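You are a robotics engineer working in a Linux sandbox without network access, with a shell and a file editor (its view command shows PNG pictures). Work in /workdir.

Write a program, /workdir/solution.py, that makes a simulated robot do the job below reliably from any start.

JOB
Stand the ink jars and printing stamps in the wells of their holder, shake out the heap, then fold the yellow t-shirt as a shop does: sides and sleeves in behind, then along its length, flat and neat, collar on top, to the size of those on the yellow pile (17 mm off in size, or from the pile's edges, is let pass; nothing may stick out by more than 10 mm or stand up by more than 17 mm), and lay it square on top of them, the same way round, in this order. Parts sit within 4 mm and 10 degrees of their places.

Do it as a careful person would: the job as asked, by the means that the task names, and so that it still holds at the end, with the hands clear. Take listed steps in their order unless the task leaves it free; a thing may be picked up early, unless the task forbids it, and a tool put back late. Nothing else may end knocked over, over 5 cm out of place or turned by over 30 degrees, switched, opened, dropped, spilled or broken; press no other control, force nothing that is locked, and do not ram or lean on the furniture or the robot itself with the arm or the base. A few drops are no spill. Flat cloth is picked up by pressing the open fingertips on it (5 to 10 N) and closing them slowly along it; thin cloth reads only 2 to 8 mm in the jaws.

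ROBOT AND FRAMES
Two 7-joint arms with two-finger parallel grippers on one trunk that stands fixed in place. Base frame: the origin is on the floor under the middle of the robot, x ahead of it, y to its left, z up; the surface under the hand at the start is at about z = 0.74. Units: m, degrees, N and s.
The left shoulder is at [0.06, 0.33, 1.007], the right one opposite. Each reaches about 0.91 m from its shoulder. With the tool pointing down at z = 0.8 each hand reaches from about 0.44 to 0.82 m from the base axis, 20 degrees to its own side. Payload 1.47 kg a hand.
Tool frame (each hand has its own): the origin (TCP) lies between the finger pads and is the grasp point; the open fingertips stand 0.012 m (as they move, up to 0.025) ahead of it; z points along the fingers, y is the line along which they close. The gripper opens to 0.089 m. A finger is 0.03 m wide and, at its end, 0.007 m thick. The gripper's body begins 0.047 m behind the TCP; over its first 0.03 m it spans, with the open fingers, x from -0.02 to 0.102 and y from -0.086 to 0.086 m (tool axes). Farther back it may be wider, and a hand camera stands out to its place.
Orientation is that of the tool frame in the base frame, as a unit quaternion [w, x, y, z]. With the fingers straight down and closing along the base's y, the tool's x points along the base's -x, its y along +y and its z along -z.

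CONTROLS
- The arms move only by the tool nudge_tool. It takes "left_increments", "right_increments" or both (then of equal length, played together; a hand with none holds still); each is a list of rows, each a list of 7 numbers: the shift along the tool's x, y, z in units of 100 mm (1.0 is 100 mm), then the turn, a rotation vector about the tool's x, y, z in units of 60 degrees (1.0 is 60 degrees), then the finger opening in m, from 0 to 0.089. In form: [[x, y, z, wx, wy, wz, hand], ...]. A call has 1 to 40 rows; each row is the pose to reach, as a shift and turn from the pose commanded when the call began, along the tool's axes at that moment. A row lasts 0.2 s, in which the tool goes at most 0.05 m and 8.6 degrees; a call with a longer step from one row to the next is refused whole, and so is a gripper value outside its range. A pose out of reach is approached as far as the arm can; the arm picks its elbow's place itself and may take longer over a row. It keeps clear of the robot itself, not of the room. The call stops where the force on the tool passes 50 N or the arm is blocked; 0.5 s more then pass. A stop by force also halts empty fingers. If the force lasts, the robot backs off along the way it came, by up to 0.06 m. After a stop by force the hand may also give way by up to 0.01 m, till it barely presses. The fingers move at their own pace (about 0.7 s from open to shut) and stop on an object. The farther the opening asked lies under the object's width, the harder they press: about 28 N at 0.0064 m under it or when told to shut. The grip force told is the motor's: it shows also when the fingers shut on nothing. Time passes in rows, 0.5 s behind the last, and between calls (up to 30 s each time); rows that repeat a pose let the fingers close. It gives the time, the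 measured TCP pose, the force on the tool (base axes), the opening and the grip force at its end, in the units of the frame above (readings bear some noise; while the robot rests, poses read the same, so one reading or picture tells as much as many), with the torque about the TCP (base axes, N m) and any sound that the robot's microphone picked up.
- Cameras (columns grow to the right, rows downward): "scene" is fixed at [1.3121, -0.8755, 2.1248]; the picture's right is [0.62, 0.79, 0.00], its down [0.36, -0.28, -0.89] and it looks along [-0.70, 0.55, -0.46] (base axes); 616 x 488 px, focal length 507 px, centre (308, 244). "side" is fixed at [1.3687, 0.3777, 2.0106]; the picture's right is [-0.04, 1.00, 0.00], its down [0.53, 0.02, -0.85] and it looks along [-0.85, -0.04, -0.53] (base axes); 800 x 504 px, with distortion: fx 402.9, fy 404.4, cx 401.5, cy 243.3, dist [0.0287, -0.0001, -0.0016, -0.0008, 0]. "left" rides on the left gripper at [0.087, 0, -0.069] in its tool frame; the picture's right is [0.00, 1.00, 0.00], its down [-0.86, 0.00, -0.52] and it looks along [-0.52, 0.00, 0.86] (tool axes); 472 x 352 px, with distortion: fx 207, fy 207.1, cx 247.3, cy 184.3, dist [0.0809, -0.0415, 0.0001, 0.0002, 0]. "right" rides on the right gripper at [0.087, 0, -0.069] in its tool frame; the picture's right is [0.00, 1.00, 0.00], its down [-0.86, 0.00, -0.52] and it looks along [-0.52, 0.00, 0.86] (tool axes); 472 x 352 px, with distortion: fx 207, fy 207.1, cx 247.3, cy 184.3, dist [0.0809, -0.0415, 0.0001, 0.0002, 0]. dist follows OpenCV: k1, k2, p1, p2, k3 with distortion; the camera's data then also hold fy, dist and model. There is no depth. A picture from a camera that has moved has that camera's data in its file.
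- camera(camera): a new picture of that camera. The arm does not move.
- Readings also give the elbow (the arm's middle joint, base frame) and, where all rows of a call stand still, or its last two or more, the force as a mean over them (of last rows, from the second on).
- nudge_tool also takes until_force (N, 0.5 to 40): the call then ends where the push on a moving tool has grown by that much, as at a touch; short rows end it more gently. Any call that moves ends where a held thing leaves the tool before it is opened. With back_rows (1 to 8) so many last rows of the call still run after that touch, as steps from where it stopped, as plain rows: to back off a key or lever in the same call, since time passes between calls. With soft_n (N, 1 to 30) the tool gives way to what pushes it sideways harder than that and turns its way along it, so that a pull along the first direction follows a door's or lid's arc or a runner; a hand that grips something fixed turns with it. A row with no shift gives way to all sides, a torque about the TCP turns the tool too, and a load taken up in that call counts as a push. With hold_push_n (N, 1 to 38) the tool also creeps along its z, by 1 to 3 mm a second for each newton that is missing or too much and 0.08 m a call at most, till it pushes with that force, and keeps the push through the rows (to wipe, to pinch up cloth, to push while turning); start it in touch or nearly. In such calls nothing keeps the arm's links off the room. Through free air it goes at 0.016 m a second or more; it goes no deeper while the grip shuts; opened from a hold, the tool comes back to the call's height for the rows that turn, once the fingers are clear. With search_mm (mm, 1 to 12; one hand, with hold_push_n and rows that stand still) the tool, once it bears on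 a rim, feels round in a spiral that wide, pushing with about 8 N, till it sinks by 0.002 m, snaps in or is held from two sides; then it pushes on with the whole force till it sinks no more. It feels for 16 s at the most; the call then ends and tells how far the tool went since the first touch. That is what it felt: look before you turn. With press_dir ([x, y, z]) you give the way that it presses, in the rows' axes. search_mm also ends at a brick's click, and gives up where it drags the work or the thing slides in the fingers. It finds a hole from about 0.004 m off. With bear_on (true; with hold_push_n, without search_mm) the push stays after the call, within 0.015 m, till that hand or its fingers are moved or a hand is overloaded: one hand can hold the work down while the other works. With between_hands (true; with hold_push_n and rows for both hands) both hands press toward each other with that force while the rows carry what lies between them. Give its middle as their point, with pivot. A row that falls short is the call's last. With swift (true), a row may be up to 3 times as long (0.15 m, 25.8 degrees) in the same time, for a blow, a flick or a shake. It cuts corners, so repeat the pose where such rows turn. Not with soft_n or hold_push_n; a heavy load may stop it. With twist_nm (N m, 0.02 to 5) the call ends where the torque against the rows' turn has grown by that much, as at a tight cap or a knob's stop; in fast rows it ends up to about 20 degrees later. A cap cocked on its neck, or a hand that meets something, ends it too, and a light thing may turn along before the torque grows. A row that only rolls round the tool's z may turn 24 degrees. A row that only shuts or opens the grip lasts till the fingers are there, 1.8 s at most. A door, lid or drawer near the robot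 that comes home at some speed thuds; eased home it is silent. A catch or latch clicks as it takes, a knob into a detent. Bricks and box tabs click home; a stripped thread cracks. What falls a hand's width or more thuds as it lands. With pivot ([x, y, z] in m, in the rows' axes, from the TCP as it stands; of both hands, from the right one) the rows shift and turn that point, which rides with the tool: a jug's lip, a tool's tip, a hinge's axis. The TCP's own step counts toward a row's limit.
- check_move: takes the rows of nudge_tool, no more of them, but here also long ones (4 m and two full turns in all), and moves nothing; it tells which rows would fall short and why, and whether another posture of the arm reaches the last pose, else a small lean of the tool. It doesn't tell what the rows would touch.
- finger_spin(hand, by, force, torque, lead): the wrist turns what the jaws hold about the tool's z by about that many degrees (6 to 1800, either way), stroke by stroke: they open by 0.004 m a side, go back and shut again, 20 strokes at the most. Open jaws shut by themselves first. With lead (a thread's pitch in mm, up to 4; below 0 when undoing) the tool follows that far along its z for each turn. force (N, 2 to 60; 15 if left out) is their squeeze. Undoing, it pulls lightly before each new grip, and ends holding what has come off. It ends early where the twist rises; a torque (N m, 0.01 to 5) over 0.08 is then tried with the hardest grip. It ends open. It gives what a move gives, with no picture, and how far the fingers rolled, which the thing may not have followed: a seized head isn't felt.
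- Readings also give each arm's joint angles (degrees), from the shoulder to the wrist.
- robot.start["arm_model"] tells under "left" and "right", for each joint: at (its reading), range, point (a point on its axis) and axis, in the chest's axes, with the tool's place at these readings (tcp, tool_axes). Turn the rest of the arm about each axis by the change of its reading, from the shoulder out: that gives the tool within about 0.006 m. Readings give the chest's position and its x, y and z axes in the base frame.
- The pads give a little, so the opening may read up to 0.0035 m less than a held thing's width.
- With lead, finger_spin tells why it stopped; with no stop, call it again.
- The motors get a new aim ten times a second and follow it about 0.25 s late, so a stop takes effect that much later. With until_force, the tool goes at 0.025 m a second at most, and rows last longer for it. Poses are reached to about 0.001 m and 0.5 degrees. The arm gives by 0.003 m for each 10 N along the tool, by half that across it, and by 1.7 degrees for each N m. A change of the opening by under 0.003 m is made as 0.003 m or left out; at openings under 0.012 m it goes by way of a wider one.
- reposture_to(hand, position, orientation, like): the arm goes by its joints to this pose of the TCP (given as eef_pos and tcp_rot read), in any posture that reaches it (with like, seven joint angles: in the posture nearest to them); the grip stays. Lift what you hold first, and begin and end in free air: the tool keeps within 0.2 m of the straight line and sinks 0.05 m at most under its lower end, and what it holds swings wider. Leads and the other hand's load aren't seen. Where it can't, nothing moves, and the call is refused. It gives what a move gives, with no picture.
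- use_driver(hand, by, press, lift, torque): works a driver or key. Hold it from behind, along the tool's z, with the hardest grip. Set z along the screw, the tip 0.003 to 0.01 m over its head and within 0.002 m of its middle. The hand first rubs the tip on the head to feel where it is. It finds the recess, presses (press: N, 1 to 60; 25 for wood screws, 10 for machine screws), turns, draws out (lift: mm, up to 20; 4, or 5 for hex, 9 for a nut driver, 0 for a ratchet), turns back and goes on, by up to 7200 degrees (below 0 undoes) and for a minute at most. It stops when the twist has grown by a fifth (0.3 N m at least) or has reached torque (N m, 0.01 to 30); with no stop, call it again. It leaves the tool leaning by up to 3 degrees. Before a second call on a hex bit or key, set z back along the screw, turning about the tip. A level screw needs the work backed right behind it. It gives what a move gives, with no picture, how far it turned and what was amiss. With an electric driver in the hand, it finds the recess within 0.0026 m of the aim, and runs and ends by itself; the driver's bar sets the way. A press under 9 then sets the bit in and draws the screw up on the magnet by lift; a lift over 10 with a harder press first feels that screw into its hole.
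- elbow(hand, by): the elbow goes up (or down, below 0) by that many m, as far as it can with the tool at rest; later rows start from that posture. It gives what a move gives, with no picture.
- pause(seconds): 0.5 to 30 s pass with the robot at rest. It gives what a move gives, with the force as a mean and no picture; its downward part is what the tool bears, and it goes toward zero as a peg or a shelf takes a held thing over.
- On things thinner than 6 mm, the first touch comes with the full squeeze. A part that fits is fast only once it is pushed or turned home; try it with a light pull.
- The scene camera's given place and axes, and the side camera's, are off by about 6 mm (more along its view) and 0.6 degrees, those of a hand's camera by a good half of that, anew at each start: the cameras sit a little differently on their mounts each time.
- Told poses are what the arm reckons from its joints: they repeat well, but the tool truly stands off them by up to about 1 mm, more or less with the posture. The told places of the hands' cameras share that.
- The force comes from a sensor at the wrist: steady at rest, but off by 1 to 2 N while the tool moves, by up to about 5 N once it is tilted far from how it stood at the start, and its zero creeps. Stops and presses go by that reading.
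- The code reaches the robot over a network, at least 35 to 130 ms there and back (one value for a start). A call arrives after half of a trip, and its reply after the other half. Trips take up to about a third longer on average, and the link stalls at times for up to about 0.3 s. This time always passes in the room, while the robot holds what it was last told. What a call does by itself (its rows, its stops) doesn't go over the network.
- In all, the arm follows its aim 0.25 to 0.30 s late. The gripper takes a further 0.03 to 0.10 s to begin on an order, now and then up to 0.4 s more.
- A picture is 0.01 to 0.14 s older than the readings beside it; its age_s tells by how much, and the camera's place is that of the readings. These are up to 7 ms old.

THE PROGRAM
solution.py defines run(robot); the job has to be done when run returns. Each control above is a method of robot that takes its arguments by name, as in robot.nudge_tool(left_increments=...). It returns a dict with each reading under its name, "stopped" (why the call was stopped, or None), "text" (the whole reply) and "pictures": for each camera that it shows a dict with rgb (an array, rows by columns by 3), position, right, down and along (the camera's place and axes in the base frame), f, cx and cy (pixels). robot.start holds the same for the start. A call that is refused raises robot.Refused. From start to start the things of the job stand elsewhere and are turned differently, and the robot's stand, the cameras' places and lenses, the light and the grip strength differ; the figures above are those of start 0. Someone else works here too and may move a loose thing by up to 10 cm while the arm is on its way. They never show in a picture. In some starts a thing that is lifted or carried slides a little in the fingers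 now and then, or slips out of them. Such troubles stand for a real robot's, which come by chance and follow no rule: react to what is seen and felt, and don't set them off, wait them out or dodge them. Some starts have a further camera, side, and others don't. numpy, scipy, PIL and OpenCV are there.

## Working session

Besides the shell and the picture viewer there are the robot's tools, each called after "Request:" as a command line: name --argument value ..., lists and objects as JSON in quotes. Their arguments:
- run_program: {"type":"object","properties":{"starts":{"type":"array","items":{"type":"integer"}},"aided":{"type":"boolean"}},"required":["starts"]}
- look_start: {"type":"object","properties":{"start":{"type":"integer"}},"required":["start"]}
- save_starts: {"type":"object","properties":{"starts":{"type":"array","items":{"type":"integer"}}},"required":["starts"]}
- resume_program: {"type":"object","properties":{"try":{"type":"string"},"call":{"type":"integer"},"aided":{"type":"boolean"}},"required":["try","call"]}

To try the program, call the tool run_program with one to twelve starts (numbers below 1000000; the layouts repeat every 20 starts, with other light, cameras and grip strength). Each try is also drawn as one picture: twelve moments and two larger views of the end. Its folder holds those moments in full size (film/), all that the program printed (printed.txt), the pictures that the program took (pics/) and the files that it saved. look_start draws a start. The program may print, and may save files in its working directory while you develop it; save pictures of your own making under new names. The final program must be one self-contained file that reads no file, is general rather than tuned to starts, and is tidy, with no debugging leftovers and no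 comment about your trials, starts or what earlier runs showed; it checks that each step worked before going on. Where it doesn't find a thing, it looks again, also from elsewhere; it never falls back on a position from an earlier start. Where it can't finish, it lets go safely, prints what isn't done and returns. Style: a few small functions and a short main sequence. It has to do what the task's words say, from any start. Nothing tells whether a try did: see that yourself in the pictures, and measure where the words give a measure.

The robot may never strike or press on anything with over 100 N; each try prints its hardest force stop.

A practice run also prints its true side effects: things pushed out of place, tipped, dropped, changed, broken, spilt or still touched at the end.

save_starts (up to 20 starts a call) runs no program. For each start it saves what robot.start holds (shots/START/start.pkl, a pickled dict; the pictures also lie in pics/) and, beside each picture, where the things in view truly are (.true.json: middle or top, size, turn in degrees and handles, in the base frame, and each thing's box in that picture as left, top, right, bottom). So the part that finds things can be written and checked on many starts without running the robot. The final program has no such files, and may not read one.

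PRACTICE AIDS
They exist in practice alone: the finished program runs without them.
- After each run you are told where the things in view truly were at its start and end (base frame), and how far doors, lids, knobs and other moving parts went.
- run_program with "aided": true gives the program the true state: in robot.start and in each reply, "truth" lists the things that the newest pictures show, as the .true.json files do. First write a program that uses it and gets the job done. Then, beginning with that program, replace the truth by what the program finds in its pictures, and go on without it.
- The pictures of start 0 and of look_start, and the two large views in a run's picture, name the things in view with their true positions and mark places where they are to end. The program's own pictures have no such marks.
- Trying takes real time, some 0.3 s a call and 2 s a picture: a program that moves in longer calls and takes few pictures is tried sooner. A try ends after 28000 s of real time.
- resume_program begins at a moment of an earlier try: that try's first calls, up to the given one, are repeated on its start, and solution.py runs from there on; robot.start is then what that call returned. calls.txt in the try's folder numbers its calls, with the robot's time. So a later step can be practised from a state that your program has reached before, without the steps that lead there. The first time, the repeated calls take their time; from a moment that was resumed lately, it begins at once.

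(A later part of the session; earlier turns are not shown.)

Request:
run_program --starts '[2,4,7,8,9,10,0,1,3,5,6,11]' --aided true

```text
start 2: the program ran to its end; ended at 201 s after 92 calls; force stops 0; side effects: none; picture: runs/009_start2/film.png
truly, at the start (base frame, m): fabric ink jar middle [0.315, 0.128, 0.775], turned -90.0 degrees; fabric ink jar middle [0.383, 0.14, 0.775], turned -90.0 degrees; fabric ink jar middle [0.451, 0.128, 0.775], turned -90.0 degrees; printing stamp middle [0.516, 0.133, 0.767], turned -90.0 degrees; printing stamp middle [0.572, 0.133, 0.767], turned -90.0 degrees; yellow t-shirt middle [0.317, -0.151, 0.772], its own corners (two of the hem, then the upper outer ends) [[0.396, -0.147, 0.741], [0.324, -0.156, 0.741], [0.268, -0.053, 0.741], [0.372, -0.228, 0.741]], the middle of its top edge [0.233, -0.129, 0.745], 21% lying open; ink holder middle [0.44, 0.246, 0.757], turned -90.0 degrees; ink board middle [0.44, 0.188, 0.748], turned -90.0 degrees
truly, at the end (base frame, m): fabric ink jar middle [0.315, 0.128, 0.775], turned -90.0 degrees; fabric ink jar middle [0.383, 0.14, 0.775], turned -90.0 degrees; fabric ink jar middle [0.451, 0.128, 0.775], turned -90.0 degrees; printing stamp middle [0.516, 0.133, 0.767], turned -90.0 degrees; printing stamp middle [0.572, 0.133, 0.767], turned -90.0 degrees; yellow t-shirt middle [0.529, -0.688, 0.794], its own corners (two of the hem, then the upper outer ends) [[0.611, -0.685, 0.804], [0.58, -0.726, 0.814], [0.53, -0.639, 0.794], [0.478, -0.659, 0.802]], the middle of its top edge [0.502, -0.594, 0.749], 25% lying open; folded yellow t-shirt middle [0.583, -0.708, 0.771], turned -100.0 degrees; folded yellow t-shirt middle [0.581, -0.709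, 0.75], turned -102.0 degrees; ink holder middle [0.44, 0.246, 0.757], turned -90.0 degrees; ink board middle [0.44, 0.188, 0.748], turned -90.0 degrees

start 4: the program ran to its end; ended at 199 s after 100 calls; force stops 0; side effects: none; picture: runs/009_start4/film.png
truly, at the start (base frame, m): fabric ink jar middle [0.315, 0.128, 0.775], turned -90.0 degrees; fabric ink jar middle [0.383, 0.14, 0.775], turned -90.0 degrees; fabric ink jar middle [0.451, 0.128, 0.775], turned -90.0 degrees; printing stamp middle [0.516, 0.133, 0.767], turned -90.0 degrees; printing stamp middle [0.572, 0.133, 0.767], turned -90.0 degrees; yellow t-shirt middle [0.317, -0.151, 0.772], its own corners (two of the hem, then the upper outer ends) [[0.396, -0.147, 0.741], [0.324, -0.156, 0.741], [0.268, -0.053, 0.741], [0.372, -0.228, 0.741]], the middle of its top edge [0.233, -0.129, 0.745], 21% lying open; ink holder middle [0.44, 0.246, 0.757], turned -90.0 degrees; ink board middle [0.44, 0.188, 0.748], turned -90.0 degrees
truly, at the end (base frame, m): fabric ink jar middle [0.315, 0.128, 0.775], turned -90.0 degrees; fabric ink jar middle [0.383, 0.14, 0.775], turned -90.0 degrees; fabric ink jar middle [0.451, 0.128, 0.775], turned -90.0 degrees; printing stamp middle [0.516, 0.133, 0.767], turned -90.0 degrees; printing stamp middle [0.572, 0.133, 0.767], turned -90.0 degrees; yellow t-shirt middle [0.571, -0.6, 0.798], its own corners (two of the hem, then the upper outer ends) [[0.674, -0.567, 0.791], [0.568, -0.594, 0.796], [0.547, -0.632, 0.791], [0.594, -0.605, 0.796]], the middle of its top edge [0.663, -0.664, 0.79], 25% lying open; folded yellow t-shirt middle [0.596, -0.623, 0.771], turned -118.0 degrees; folded yellow t-shirt middle [0.594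, -0.614, 0.75], turned -121.0 degrees; ink holder middle [0.44, 0.246, 0.757], turned -90.0 degrees; ink board middle [0.44, 0.188, 0.748], turned -90.0 degrees

start 7: the program ran to its end; ended at 196 s after 93 calls; force stops 0; side effects: none; picture: runs/009_start7/film.png
truly, at the start (base frame, m): fabric ink jar middle [0.315, 0.128, 0.775], turned -90.0 degrees; fabric ink jar middle [0.383, 0.14, 0.775], turned -90.0 degrees; fabric ink jar middle [0.451, 0.128, 0.775], turned -90.0 degrees; printing stamp middle [0.516, 0.133, 0.767], turned -90.0 degrees; printing stamp middle [0.572, 0.133, 0.767], turned -90.0 degrees; yellow t-shirt middle [0.317, -0.151, 0.772], its own corners (two of the hem, then the upper outer ends) [[0.396, -0.147, 0.741], [0.324, -0.156, 0.741], [0.268, -0.053, 0.741], [0.372, -0.228, 0.741]], the middle of its top edge [0.233, -0.129, 0.745], 21% lying open; ink holder middle [0.44, 0.246, 0.757], turned -90.0 degrees; ink board middle [0.44, 0.188, 0.748], turned -90.0 degrees
truly, at the end (base frame, m): fabric ink jar middle [0.315, 0.128, 0.775], turned -90.0 degrees; fabric ink jar middle [0.383, 0.14, 0.775], turned -90.0 degrees; fabric ink jar middle [0.451, 0.128, 0.775], turned -90.0 degrees; printing stamp middle [0.516, 0.133, 0.767], turned -90.0 degrees; printing stamp middle [0.572, 0.133, 0.767], turned -90.0 degrees; yellow t-shirt middle [0.406, -0.661, 0.801], its own corners (two of the hem, then the upper outer ends) [[0.518, -0.615, 0.795], [0.451, -0.605, 0.797], [0.416, -0.626, 0.799], [0.46, -0.643, 0.808]], the middle of its top edge [0.465, -0.585, 0.776], 21% lying open; folded yellow t-shirt middle [0.451, -0.678, 0.771], turned -106.0 degrees; folded yellow t-shirt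 middle [0.449, -0.675, 0.75], turned -108.0 degrees; ink holder middle [0.44, 0.246, 0.757], turned -90.0 degrees; ink board middle [0.44, 0.188, 0.748], turned -90.0 degrees

start 8: the program ran to its end; ended at 59 s after 25 calls; force stops 0; side effects: none; picture: runs/009_start8/film.png
truly, at the start (base frame, m): fabric ink jar middle [0.315, 0.128, 0.775], turned -90.0 degrees; fabric ink jar middle [0.383, 0.14, 0.775], turned -90.0 degrees; fabric ink jar middle [0.451, 0.128, 0.775], turned -90.0 degrees; printing stamp middle [0.516, 0.133, 0.767], turned -90.0 degrees; printing stamp middle [0.572, 0.133, 0.767], turned -90.0 degrees; yellow t-shirt middle [0.317, -0.151, 0.772], its own corners (two of the hem, then the upper outer ends) [[0.396, -0.147, 0.741], [0.324, -0.156, 0.741], [0.268, -0.053, 0.741], [0.372, -0.228, 0.741]], the middle of its top edge [0.233, -0.129, 0.745], 21% lying open; ink holder middle [0.44, 0.246, 0.757], turned -90.0 degrees; ink board middle [0.44, 0.188, 0.748], turned -90.0 degrees
truly, at the end (base frame, m): fabric ink jar middle [0.315, 0.128, 0.775], turned -90.0 degrees; fabric ink jar middle [0.383, 0.14, 0.775], turned -90.0 degrees; fabric ink jar middle [0.451, 0.128, 0.775], turned -90.0 degrees; printing stamp middle [0.516, 0.133, 0.767], turned -90.0 degrees; printing stamp middle [0.572, 0.133, 0.767], turned -90.0 degrees; yellow t-shirt middle [0.438, 0.03, 0.765], its own corners (two of the hem, then the upper outer ends) [[0.463, 0.016, 0.741], [0.532, 0.047, 0.757], [0.282, 0.054, 0.741], [0.41, -0.071, 0.743]], the middle of its top edge [0.495, 0.058, 0.766], 24% lying open; ink board middle [0.44, 0.188, 0.748], turned -90.0 degrees; ink holder middle [0.44, 0.246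, 0.757], turned -90.0 degrees; type leaflet middle [0.909, 0.108, 0.873], turned -90.0 degrees
EXC Trouble('an arm fell short of its goal')

start 9: the program ran to its end; ended at 209 s after 96 calls; force stops 0; side effects: none; picture: runs/009_start9/film.png
truly, at the start (base frame, m): fabric ink jar middle [0.315, 0.128, 0.775], turned -90.0 degrees; fabric ink jar middle [0.383, 0.14, 0.775], turned -90.0 degrees; fabric ink jar middle [0.451, 0.128, 0.775], turned -90.0 degrees; printing stamp middle [0.516, 0.133, 0.767], turned -90.0 degrees; printing stamp middle [0.572, 0.133, 0.767], turned -90.0 degrees; yellow t-shirt middle [0.317, -0.151, 0.772], its own corners (two of the hem, then the upper outer ends) [[0.396, -0.147, 0.741], [0.324, -0.156, 0.741], [0.268, -0.053, 0.741], [0.372, -0.228, 0.741]], the middle of its top edge [0.233, -0.129, 0.745], 21% lying open; ink holder middle [0.44, 0.246, 0.757], turned -90.0 degrees; ink board middle [0.44, 0.188, 0.748], turned -90.0 degrees
truly, at the end (base frame, m): fabric ink jar middle [0.315, 0.128, 0.775], turned -90.0 degrees; fabric ink jar middle [0.383, 0.14, 0.775], turned -90.0 degrees; fabric ink jar middle [0.451, 0.128, 0.775], turned -90.0 degrees; printing stamp middle [0.516, 0.133, 0.767], turned -90.0 degrees; printing stamp middle [0.572, 0.133, 0.767], turned -90.0 degrees; yellow t-shirt middle [0.594, -0.655, 0.797], its own corners (two of the hem, then the upper outer ends) [[0.693, -0.622, 0.783], [0.632, -0.675, 0.786], [0.573, -0.553, 0.783], [0.6, -0.718, 0.794]], the middle of its top edge [0.698, -0.721, 0.787], 25% lying open; folded yellow t-shirt middle [0.621, -0.659, 0.771], turned -109.0 degrees; folded yellow t-shirt middle [0.619, -0.654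, 0.75], turned -111.0 degrees; ink holder middle [0.44, 0.246, 0.757], turned -90.0 degrees; ink board middle [0.44, 0.188, 0.748], turned -90.0 degrees

start 10: the program ran to its end; ended at 193 s after 99 calls; force stops 0; side effects: none; picture: runs/009_start10/film.png
truly, at the start (base frame, m): fabric ink jar middle [0.315, 0.128, 0.775], turned -90.0 degrees; fabric ink jar middle [0.383, 0.14, 0.775], turned -90.0 degrees; fabric ink jar middle [0.451, 0.128, 0.775], turned -90.0 degrees; printing stamp middle [0.516, 0.133, 0.767], turned -90.0 degrees; printing stamp middle [0.572, 0.133, 0.767], turned -90.0 degrees; yellow t-shirt middle [0.317, -0.151, 0.772], its own corners (two of the hem, then the upper outer ends) [[0.396, -0.147, 0.741], [0.324, -0.156, 0.741], [0.268, -0.053, 0.741], [0.372, -0.228, 0.741]], the middle of its top edge [0.233, -0.129, 0.745], 21% lying open; ink holder middle [0.44, 0.246, 0.757], turned -90.0 degrees; ink board middle [0.44, 0.188, 0.748], turned -90.0 degrees
truly, at the end (base frame, m): fabric ink jar middle [0.315, 0.128, 0.775], turned -90.0 degrees; fabric ink jar middle [0.383, 0.14, 0.775], turned -90.0 degrees; fabric ink jar middle [0.451, 0.128, 0.775], turned -90.0 degrees; printing stamp middle [0.516, 0.133, 0.767], turned -90.0 degrees; printing stamp middle [0.572, 0.133, 0.767], turned -90.0 degrees; yellow t-shirt middle [0.626, -0.707, 0.798], its own corners (two of the hem, then the upper outer ends) [[0.483, -0.74, 0.761], [0.498, -0.677, 0.755], [0.71, -0.658, 0.805], [0.676, -0.694, 0.782]], the middle of its top edge [0.731, -0.772, 0.801], 26% lying open; folded yellow t-shirt middle [0.645, -0.7, 0.771], turned -103.0 degrees; folded yellow t-shirt middle [0.643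, -0.699, 0.75], turned -106.0 degrees; ink holder middle [0.44, 0.246, 0.757], turned -90.0 degrees; ink board middle [0.44, 0.188, 0.748], turned -90.0 degrees

start 0: the program ran to its end; ended at 191 s after 94 calls; force stops 0; side effects: none; picture: runs/009_start0/film.png
truly, at the start (base frame, m): fabric ink jar middle [0.315, 0.128, 0.775], turned -90.0 degrees; fabric ink jar middle [0.383, 0.14, 0.775], turned -90.0 degrees; fabric ink jar middle [0.451, 0.128, 0.775], turned -90.0 degrees; printing stamp middle [0.516, 0.133, 0.767], turned -90.0 degrees; printing stamp middle [0.572, 0.133, 0.767], turned -90.0 degrees; yellow t-shirt middle [0.323, -0.133, 0.772], its own corners (two of the hem, then the upper outer ends) [[0.244, -0.138, 0.741], [0.316, -0.129, 0.741], [0.372, -0.231, 0.741], [0.268, -0.056, 0.741]], the middle of its top edge [0.407, -0.155, 0.745], 21% lying open; ink holder middle [0.44, 0.246, 0.757], turned -90.0 degrees; ink board middle [0.44, 0.188, 0.748], turned -90.0 degrees
truly, at the end (base frame, m): fabric ink jar middle [0.315, 0.128, 0.775], turned -90.0 degrees; fabric ink jar middle [0.383, 0.14, 0.775], turned -90.0 degrees; fabric ink jar middle [0.451, 0.128, 0.775], turned -90.0 degrees; printing stamp middle [0.516, 0.133, 0.767], turned -90.0 degrees; printing stamp middle [0.572, 0.133, 0.767], turned -90.0 degrees; yellow t-shirt middle [0.573, -0.623, 0.794], its own corners (two of the hem, then the upper outer ends) [[0.56, -0.586, 0.824], [0.642, -0.644, 0.813], [0.538, -0.57, 0.806], [0.56, -0.556, 0.788]], the middle of its top edge [0.612, -0.522, 0.744], 26% lying open; folded yellow t-shirt middle [0.56, -0.659, 0.771], turned -56.0 degrees; folded yellow t-shirt middle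 [0.556, -0.661, 0.75], turned -58.0 degrees; ink holder middle [0.44, 0.246, 0.757], turned -90.0 degrees; ink board middle [0.44, 0.188, 0.748], turned -90.0 degrees

start 1: the program ran to its end; ended at 193 s after 100 calls; force stops 0; side effects: none; picture: runs/009_start1/film.png
truly, at the start (base frame, m): fabric ink jar middle [0.315, 0.128, 0.775], turned -90.0 degrees; fabric ink jar middle [0.383, 0.14, 0.775], turned -90.0 degrees; fabric ink jar middle [0.451, 0.128, 0.775], turned -90.0 degrees; printing stamp middle [0.516, 0.133, 0.767], turned -90.0 degrees; printing stamp middle [0.572, 0.133, 0.767], turned -90.0 degrees; yellow t-shirt middle [0.323, -0.133, 0.772], its own corners (two of the hem, then the upper outer ends) [[0.244, -0.138, 0.741], [0.316, -0.129, 0.741], [0.372, -0.231, 0.741], [0.268, -0.056, 0.741]], the middle of its top edge [0.407, -0.155, 0.745], 21% lying open; ink holder middle [0.44, 0.246, 0.757], turned -90.0 degrees; ink board middle [0.44, 0.188, 0.748], turned -90.0 degrees
truly, at the end (base frame, m): fabric ink jar middle [0.315, 0.128, 0.775], turned -90.0 degrees; fabric ink jar middle [0.383, 0.14, 0.775], turned -90.0 degrees; fabric ink jar middle [0.451, 0.128, 0.775], turned -90.0 degrees; printing stamp middle [0.516, 0.133, 0.767], turned -90.0 degrees; printing stamp middle [0.572, 0.133, 0.767], turned -90.0 degrees; yellow t-shirt middle [0.581, -0.647, 0.801], its own corners (two of the hem, then the upper outer ends) [[0.603, -0.596, 0.786], [0.658, -0.693, 0.787], [0.604, -0.576, 0.782], [0.64, -0.665, 0.805]], the middle of its top edge [0.683, -0.654, 0.792], 24% lying open; folded yellow t-shirt middle [0.603, -0.646, 0.771], turned -63.0 degrees; folded yellow t-shirt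 middle [0.599, -0.647, 0.75], turned -65.0 degrees; ink holder middle [0.44, 0.246, 0.757], turned -90.0 degrees; ink board middle [0.44, 0.188, 0.748], turned -90.0 degrees

start 3: the program ran to its end; ended at 58 s after 25 calls; force stops 1, the hardest at 50 N; side effects: none; picture: runs/009_start3/film.png
truly, at the start (base frame, m): fabric ink jar middle [0.315, 0.128, 0.775], turned -90.0 degrees; fabric ink jar middle [0.383, 0.14, 0.775], turned -90.0 degrees; fabric ink jar middle [0.451, 0.128, 0.775], turned -90.0 degrees; printing stamp middle [0.516, 0.133, 0.767], turned -90.0 degrees; printing stamp middle [0.572, 0.133, 0.767], turned -90.0 degrees; yellow t-shirt middle [0.323, -0.133, 0.772], its own corners (two of the hem, then the upper outer ends) [[0.244, -0.138, 0.741], [0.316, -0.129, 0.741], [0.372, -0.231, 0.741], [0.268, -0.056, 0.741]], the middle of its top edge [0.407, -0.155, 0.745], 21% lying open; ink board middle [0.44, 0.188, 0.748], turned -90.0 degrees; ink holder middle [0.44, 0.246, 0.757], turned -90.0 degrees
truly, at the end (base frame, m): fabric ink jar middle [0.315, 0.128, 0.775], turned -90.0 degrees; fabric ink jar middle [0.383, 0.14, 0.775], turned -90.0 degrees; fabric ink jar middle [0.451, 0.128, 0.775], turned -90.0 degrees; printing stamp middle [0.516, 0.133, 0.767], turned -90.0 degrees; printing stamp middle [0.572, 0.133, 0.767], turned -90.0 degrees; yellow t-shirt middle [0.454, 0.026, 0.762], its own corners (two of the hem, then the upper outer ends) [[0.557, 0.061, 0.745], [0.42, 0.0, 0.741], [0.496, -0.066, 0.741], [0.28, 0.046, 0.741]], the middle of its top edge [0.514, 0.048, 0.775], 23% lying open; ink board middle [0.44, 0.188, 0.748], turned -90.0 degrees; ink holder middle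 [0.44, 0.246, 0.757], turned -90.0 degrees; type leaflet middle [0.909, 0.108, 0.873], turned -90.0 degrees
EXC Trouble('stopped in row 5 (left hand): the force on the tool passed its limit at 50 N (the readings are from after the stop) (hand on the other arm);

start 5: the program ran to its end; ended at 204 s after 100 calls; force stops 0; side effects: none; picture: runs/009_start5/film.png
truly, at the start (base frame, m): fabric ink jar middle [0.315, 0.128, 0.775], turned -90.0 degrees; fabric ink jar middle [0.383, 0.14, 0.775], turned -90.0 degrees; fabric ink jar middle [0.451, 0.128, 0.775], turned -90.0 degrees; printing stamp middle [0.516, 0.133, 0.767], turned -90.0 degrees; printing stamp middle [0.572, 0.133, 0.767], turned -90.0 degrees; yellow t-shirt middle [0.323, -0.133, 0.772], its own corners (two of the hem, then the upper outer ends) [[0.244, -0.138, 0.741], [0.316, -0.129, 0.741], [0.372, -0.231, 0.741], [0.268, -0.056, 0.741]], the middle of its top edge [0.407, -0.155, 0.745], 21% lying open; ink holder middle [0.44, 0.246, 0.757], turned -90.0 degrees; ink board middle [0.44, 0.188, 0.748], turned -90.0 degrees
truly, at the end (base frame, m): fabric ink jar middle [0.315, 0.128, 0.775], turned -90.0 degrees; fabric ink jar middle [0.383, 0.14, 0.775], turned -90.0 degrees; fabric ink jar middle [0.451, 0.128, 0.775], turned -90.0 degrees; printing stamp middle [0.516, 0.133, 0.767], turned -90.0 degrees; printing stamp middle [0.572, 0.133, 0.767], turned -90.0 degrees; yellow t-shirt middle [0.567, -0.701, 0.8], its own corners (two of the hem, then the upper outer ends) [[0.605, -0.675, 0.797], [0.604, -0.757, 0.791], [0.6, -0.612, 0.774], [0.603, -0.734, 0.79]], the middle of its top edge [0.648, -0.778, 0.806], 22% lying open;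 folded yellow t-shirt middle [0.57, -0.721, 0.771], turned -101.0 degrees; folded yellow t-shirt middle [0.568, -0.722, 0.75], turned -103.0 degrees; ink holder middle [0.44, 0.246, 0.757], turned -90.0 degrees; ink board middle [0.44, 0.188, 0.748], turned -90.0 degrees; press leaflet middle [0.548, -0.522, 0.463], turned -90.0 degrees

start 6: the program ran to its end; ended at 64 s after 28 calls; force stops 0; side effects: printed tee is still touched; picture: runs/009_start6/film.png
truly, at the start (base frame, m): fabric ink jar middle [0.315, 0.128, 0.775], turned -90.0 degrees; fabric ink jar middle [0.383, 0.14, 0.775], turned -90.0 degrees; fabric ink jar middle [0.451, 0.128, 0.775], turned -90.0 degrees; printing stamp middle [0.516, 0.133, 0.767], turned -90.0 degrees; printing stamp middle [0.572, 0.133, 0.767], turned -90.0 degrees; yellow t-shirt middle [0.323, -0.133, 0.772], its own corners (two of the hem, then the upper outer ends) [[0.244, -0.138, 0.741], [0.316, -0.129, 0.741], [0.372, -0.231, 0.741], [0.268, -0.056, 0.741]], the middle of its top edge [0.407, -0.155, 0.745], 21% lying open; ink holder middle [0.44, 0.246, 0.757], turned -90.0 degrees; ink board middle [0.44, 0.188, 0.748], turned -90.0 degrees
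truly, at the end (base frame, m): fabric ink jar middle [0.315, 0.128, 0.775], turned -90.0 degrees; fabric ink jar middle [0.383, 0.14, 0.775], turned -90.0 degrees; fabric ink jar middle [0.451, 0.128, 0.775], turned -90.0 degrees; printing stamp middle [0.516, 0.133, 0.767], turned -90.0 degrees; printing stamp middle [0.572, 0.133, 0.767], turned -90.0 degrees; yellow t-shirt middle [0.383, -0.203, 0.748], its own corners (two of the hem, then the upper outer ends) [[0.536, -0.08, 0.741], [0.519, -0.368, 0.741], [0.286, -0.416, 0.758], [0.284, 0.001, 0.741]], the middle of its top edge [0.371, -0.197, 0.746], 65% lying open; ink board middle [0.44, 0.188, 0.748], turned -90.0 degrees; ink holder middle [0.44, 0.246, 0.757], turned -90.0 degrees; type leaflet middle [0.909, 0.108, 0.873], turned -90.0 degrees
EXC Trouble('a pinch took no cloth')

start 11: the program ran to its end; ended at 227 s after 113 calls; force stops 0; side effects: none; picture: runs/009_start11/film.png
truly, at the start (base frame, m): fabric ink jar middle [0.315, 0.128, 0.775], turned -90.0 degrees; fabric ink jar middle [0.383, 0.14, 0.775], turned -90.0 degrees; fabric ink jar middle [0.451, 0.128, 0.775], turned -90.0 degrees; printing stamp middle [0.516, 0.133, 0.767], turned -90.0 degrees; printing stamp middle [0.572, 0.133, 0.767], turned -90.0 degrees; yellow t-shirt middle [0.323, -0.133, 0.772], its own corners (two of the hem, then the upper outer ends) [[0.244, -0.138, 0.741], [0.316, -0.129, 0.741], [0.372, -0.231, 0.741], [0.268, -0.056, 0.741]], the middle of its top edge [0.407, -0.155, 0.745], 21% lying open; ink holder middle [0.44, 0.246, 0.757], turned -90.0 degrees; ink board middle [0.44, 0.188, 0.748], turned -90.0 degrees
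truly, at the end (base frame, m): fabric ink jar middle [0.315, 0.128, 0.775], turned -90.0 degrees; fabric ink jar middle [0.383, 0.14, 0.775], turned -90.0 degrees; fabric ink jar middle [0.451, 0.128, 0.775], turned -90.0 degrees; printing stamp middle [0.516, 0.133, 0.767], turned -90.0 degrees; printing stamp middle [0.572, 0.133, 0.767], turned -90.0 degrees; yellow t-shirt middle [0.596, -0.771, 0.801], its own corners (two of the hem, then the upper outer ends) [[0.645, -0.719, 0.787], [0.663, -0.805, 0.788], [0.645, -0.708, 0.782], [0.643, -0.815, 0.799]], the middle of its top edge [0.653, -0.811, 0.82], 23% lying open; folded yellow t-shirt middle [0.595, -0.762, 0.771], turned -88.0 degrees; folded yellow t-shirt middle [0.593, -0.759, 0.75], turned -91.0 degrees; ink holder middle [0.44, 0.246, 0.757], turned -90.0 degrees; ink board middle [0.44, 0.188, 0.748], turned -90.0 degrees
```

```bash
cd /workdir; for n in 2 4 7 8 9 10 0 1 3 5 6 11; do echo -n "== $n: "; grep -v '^  \[' runs/009_start$n/log.txt | grep -v '^ \|Traceback\|pile0\|heap\|raw' | sed -e 's/SNAP [0-9]* //; s/misfit.*print/pr/; s/call /c/' | grep -v '^F \[' | tr '\n' ';' | cut -c1-420; echo; done; for n in 8 3; do grep '^  \[' runs/009_start$n/log.txt | sed -n 7,16p | sed -e 's/ q\[[^]]*\]//g' | cut -c1-200; done; PAT='shot_0[01][3-9012]_[ABFSLp]*' X='(0.17,0.77)' Y='(-0.48,0.1)' python dev/omont.py v/m.png 0.95 runs/009_start{2,4,7,9,10,0,1,5,11}
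```

```text
== 2: taut 0.441;A c21 0.781;A pr 0.110;B c34 0.771;B pr 0.105;shoulder 0.361 neck -0.018 0.04;F c49 0.767;second [[0.13, 0.022], [0.188, 0.303]];S c62 0.777;strip [-0.095  0.094  0.     0.418];L c75 0.791;packet [0.195 0.228];pile1 c90 0.852;

== 4: taut 0.436;A c22 0.783;A pr 0.152;B c36 0.77;B pr 0.167;shoulder 0.367 neck -0.014 0.033;taut 0.355;F c52 0.772;second [[0.119, 0.022], [0.178, 0.288]];S c65 0.78;strip [-0.089  0.094 -0.002  0.43 ];L c78 0.795;packet [0.189 0.232];pile1 c98 0.834;

== 7: taut 0.47;A c22 0.767;A pr 0.077;B c36 0.771;B pr 0.100;shoulder 0.38 neck 0.0 0.021;F c50 0.766;second [[0.116, 0.022], [0.175, 0.289]];S c63 0.773;strip [-0.09   0.094  0.001  0.429];L c76 0.792;packet [0.188 0.235];pile1 c91 0.846;

== 8: taut 0.5;A c22 0.829;A pr 0.665;REFUSED it found no way there; nothing moved;Refused: it found no way there; nothing moved;;During handling of the above exception, another exception occurred:;;<run_path>.Trouble: an arm fell short of its goal;;

== 9: taut 0.478;A c23 0.771;A pr 0.162;B c37 0.775;B pr 0.171;shoulder 0.37 neck -0.02 0.011;taut 0.36;F c52 0.764;second [[0.125, 0.022], [0.202, 0.285]];S c65 0.775;strip [-0.093  0.094 -0.008  0.425];L c78 0.784;packet [0.189 0.229];pile1 c94 0.828;

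== 10: taut 0.464;A c23 0.771;A pr 0.131;B c37 0.775;B pr 0.162;shoulder 0.386 neck -0.002 0.04;F c52 0.77;second [[0.118, 0.022], [0.174, 0.289]];S c65 0.781;strip [-0.076  0.094 -0.001  0.422];L c78 0.796;packet [0.178 0.296];pile1 c97 0.841;

== 0: taut 0.498;A c22 0.768;A pr 0.026;B c36 0.765;B pr 0.084;shoulder 0.363 neck 0.0 0.021;F c51 0.784;second [[0.063, 0.022], [0.176, 0.269]];S c64 0.784;strip [-0.094  0.091 -0.006  0.416];L c77 0.793;packet [0.204 0.248];pile1 c92 0.843;

== 1: taut 0.45;A c22 0.768;A pr 0.020;B c37 0.771;B pr 0.105;shoulder 0.38 neck -0.006 0.022;taut 0.367;F c53 0.765;second [[0.116, 0.022], [0.18, 0.302]];S c65 0.777;strip [-0.094  0.089 -0.001  0.426];L c79 0.799;packet [0.188 0.232];pile1 c98 0.838;

== 3: taut 0.474;A c22 0.804;A pr 0.511;REFUSED it found no way there; nothing moved;Refused: it found no way there; nothing moved;;During handling of the above exception, another exception occurred:;;<run_path>.Trouble: stopped in row 5 (left hand): the force on the tool passed its limit at 50 N (the readings are from after the stop) (hand on the other arm); the commanded pose is now the measured one;;

== 5: taut 0.441;A c23 0.771;A pr 0.084;B c38 0.776;B pr 0.169;shoulder 0.351 neck 0.016 0.022;taut 0.339;F c53 0.773;second [[0.098, 0.022], [0.15, 0.265]];S c66 0.778;strip [-0.094  0.079 -0.001  0.415];L c79 0.799;packet [0.187 0.24 ];pile1 c98 0.857;

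== 6: taut 0.415;A c22 0.772;A pr 0.029;<run_path>.Trouble: a pinch took no cloth;;

== 11: taut 0.467;A c22 0.77;A pr 0.023;taut 0.451;A2 c38 0.774;A2 pr 0.143;B c51 0.776;B pr 0.156;shoulder 0.356 neck -0.002 0.036;F c66 0.769;second [[0.106, 0.022], [0.166, 0.292]];S c78 0.789;strip [-0.094  0.087 -0.005  0.415];L c92 0.788;packet [0.191 0.235];pile1 c111 0.843;

  [9 4s t=16.0 ] L[0.266,-0.047,0.882] g0.0887 F[-0.2,0.1,-0.3]
  [10 4s t=17.0 ] L[0.265,-0.047,0.801] g0.0394 F[-0.3,0.2,-0.3] R[0.383,-0.235,0.8] g0.0405 F[-0.1,-0.2,0.3]
  [11 17s t=18.3 ] L[0.266,-0.047,0.767] g0.0401 F[-1.0,-0.1,4.1] R[0.383,-0.234,0.768] g0.0408 F[-1.9,-0.2,7.7]
  [12 12s t=19.1 ] L[0.266,-0.048,0.766] g0.0401 F[-0.8,-0.2,5.1] R[0.383,-0.234,0.768] g0.0408 F[-1.8,-0.1,7.3]
  [13 100s t=26.5 ] L[0.266,-0.048,0.768] g0.0027 F[0.2,-1.2,5.1] R[0.384,-0.232,0.77] g0.0027 F[-0.6,1.1,6.9]
  [14 48s t=30.7 ] L[0.433,-0.09,1.144] g0.0027 F[0.0,-0.2,-0.5] R[0.435,-0.314,1.143] g0.0027 F[0.1,0.2,-0.7]
  [15 59s t=37.4 stopped in row 26 (left hand): the force on the tool changed by as muc] L[0.435,0.051,1.145] g0.0027 F[-0.1,-1.7,-0.2] R[0.435,-0.453,1.144] g0.0027 F[0.0,1.4,-0.3]
  [16 22s t=39.1 ] L[0.435,0.051,1.11] g0.0027 F[-0.2,-0.2,-0.5] R[0.435,-0.451,1.112] g0.0031 F[0.3,-0.2,0.0]
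  [17 42s t=44.3 ] L[0.27,0.048,0.774] g0.0027 F[-0.1,-0.1,0.1] R[0.27,-0.448,0.773] g0.0031 F[0.1,0.2,0.0]
  [18 14s t=46.0 ] L[0.248,0.048,0.824] g0.0296 F[0.0,-0.2,-0.3] R[0.249,-0.448,0.824] g0.0296 F[0.2,0.0,0.1]
  [9 4s t=15.4 ] L[0.257,-0.045,0.882] g0.0887 F[0.0,0.0,0.2]
  [10 4s t=16.5 ] L[0.258,-0.046,0.801] g0.0405 F[0.0,-0.2,-0.1] R[0.372,-0.237,0.8] g0.0401 F[0.2,0.2,0.3]
  [11 15s t=17.7 ] L[0.259,-0.047,0.769] g0.0409 F[-0.2,-0.2,5.5] R[0.374,-0.236,0.767] g0.0405 F[-0.7,-0.1,4.9]
  [12 10s t=18.6 ] L[0.259,-0.048,0.768] g0.0412 F[-0.4,-0.6,6.1] R[0.374,-0.236,0.767] g0.0405 F[-1.9,0.5,7.0]
  [13 115s t=26.0 ] L[0.26,-0.048,0.77] g0.0036 F[1.3,-0.6,6.8] R[0.375,-0.236,0.768] g0.0036 F[0.1,1.6,5.6]
  [14 40s t=29.4 ] L[0.436,-0.089,1.14] g0.0025 F[0.0,0.0,-0.6] R[0.436,-0.314,1.142] g0.0029 F[0.0,0.3,-0.2]
  [15 43s t=35.5 stopped in row 24 (left hand): the force on the tool changed by as muc] L[0.435,0.038,1.145] g0.0025 F[0.0,-1.2,0.2] R[0.435,-0.44,1.145] g0.0032 F[0.1,1.4,-0.2]
  [16 27s t=37.9 ] L[0.435,0.037,1.109] g0.0025 F[0.1,-0.2,0.0] R[0.435,-0.437,1.11] g0.004 F[0.0,0.1,0.3]
  [17 64s t=44.0 ] L[0.27,0.035,0.774] g0.0025 F[0.3,0.1,0.4] R[0.271,-0.438,0.775] g0.004 F[0.1,0.1,0.1]
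  [18 16s t=45.8 ] L[0.247,0.035,0.824] g0.0304 F[0.0,0.4,0.1] R[0.25,-0.438,0.825] g0.0296 F[-0.1,-0.2,-0.1]
```

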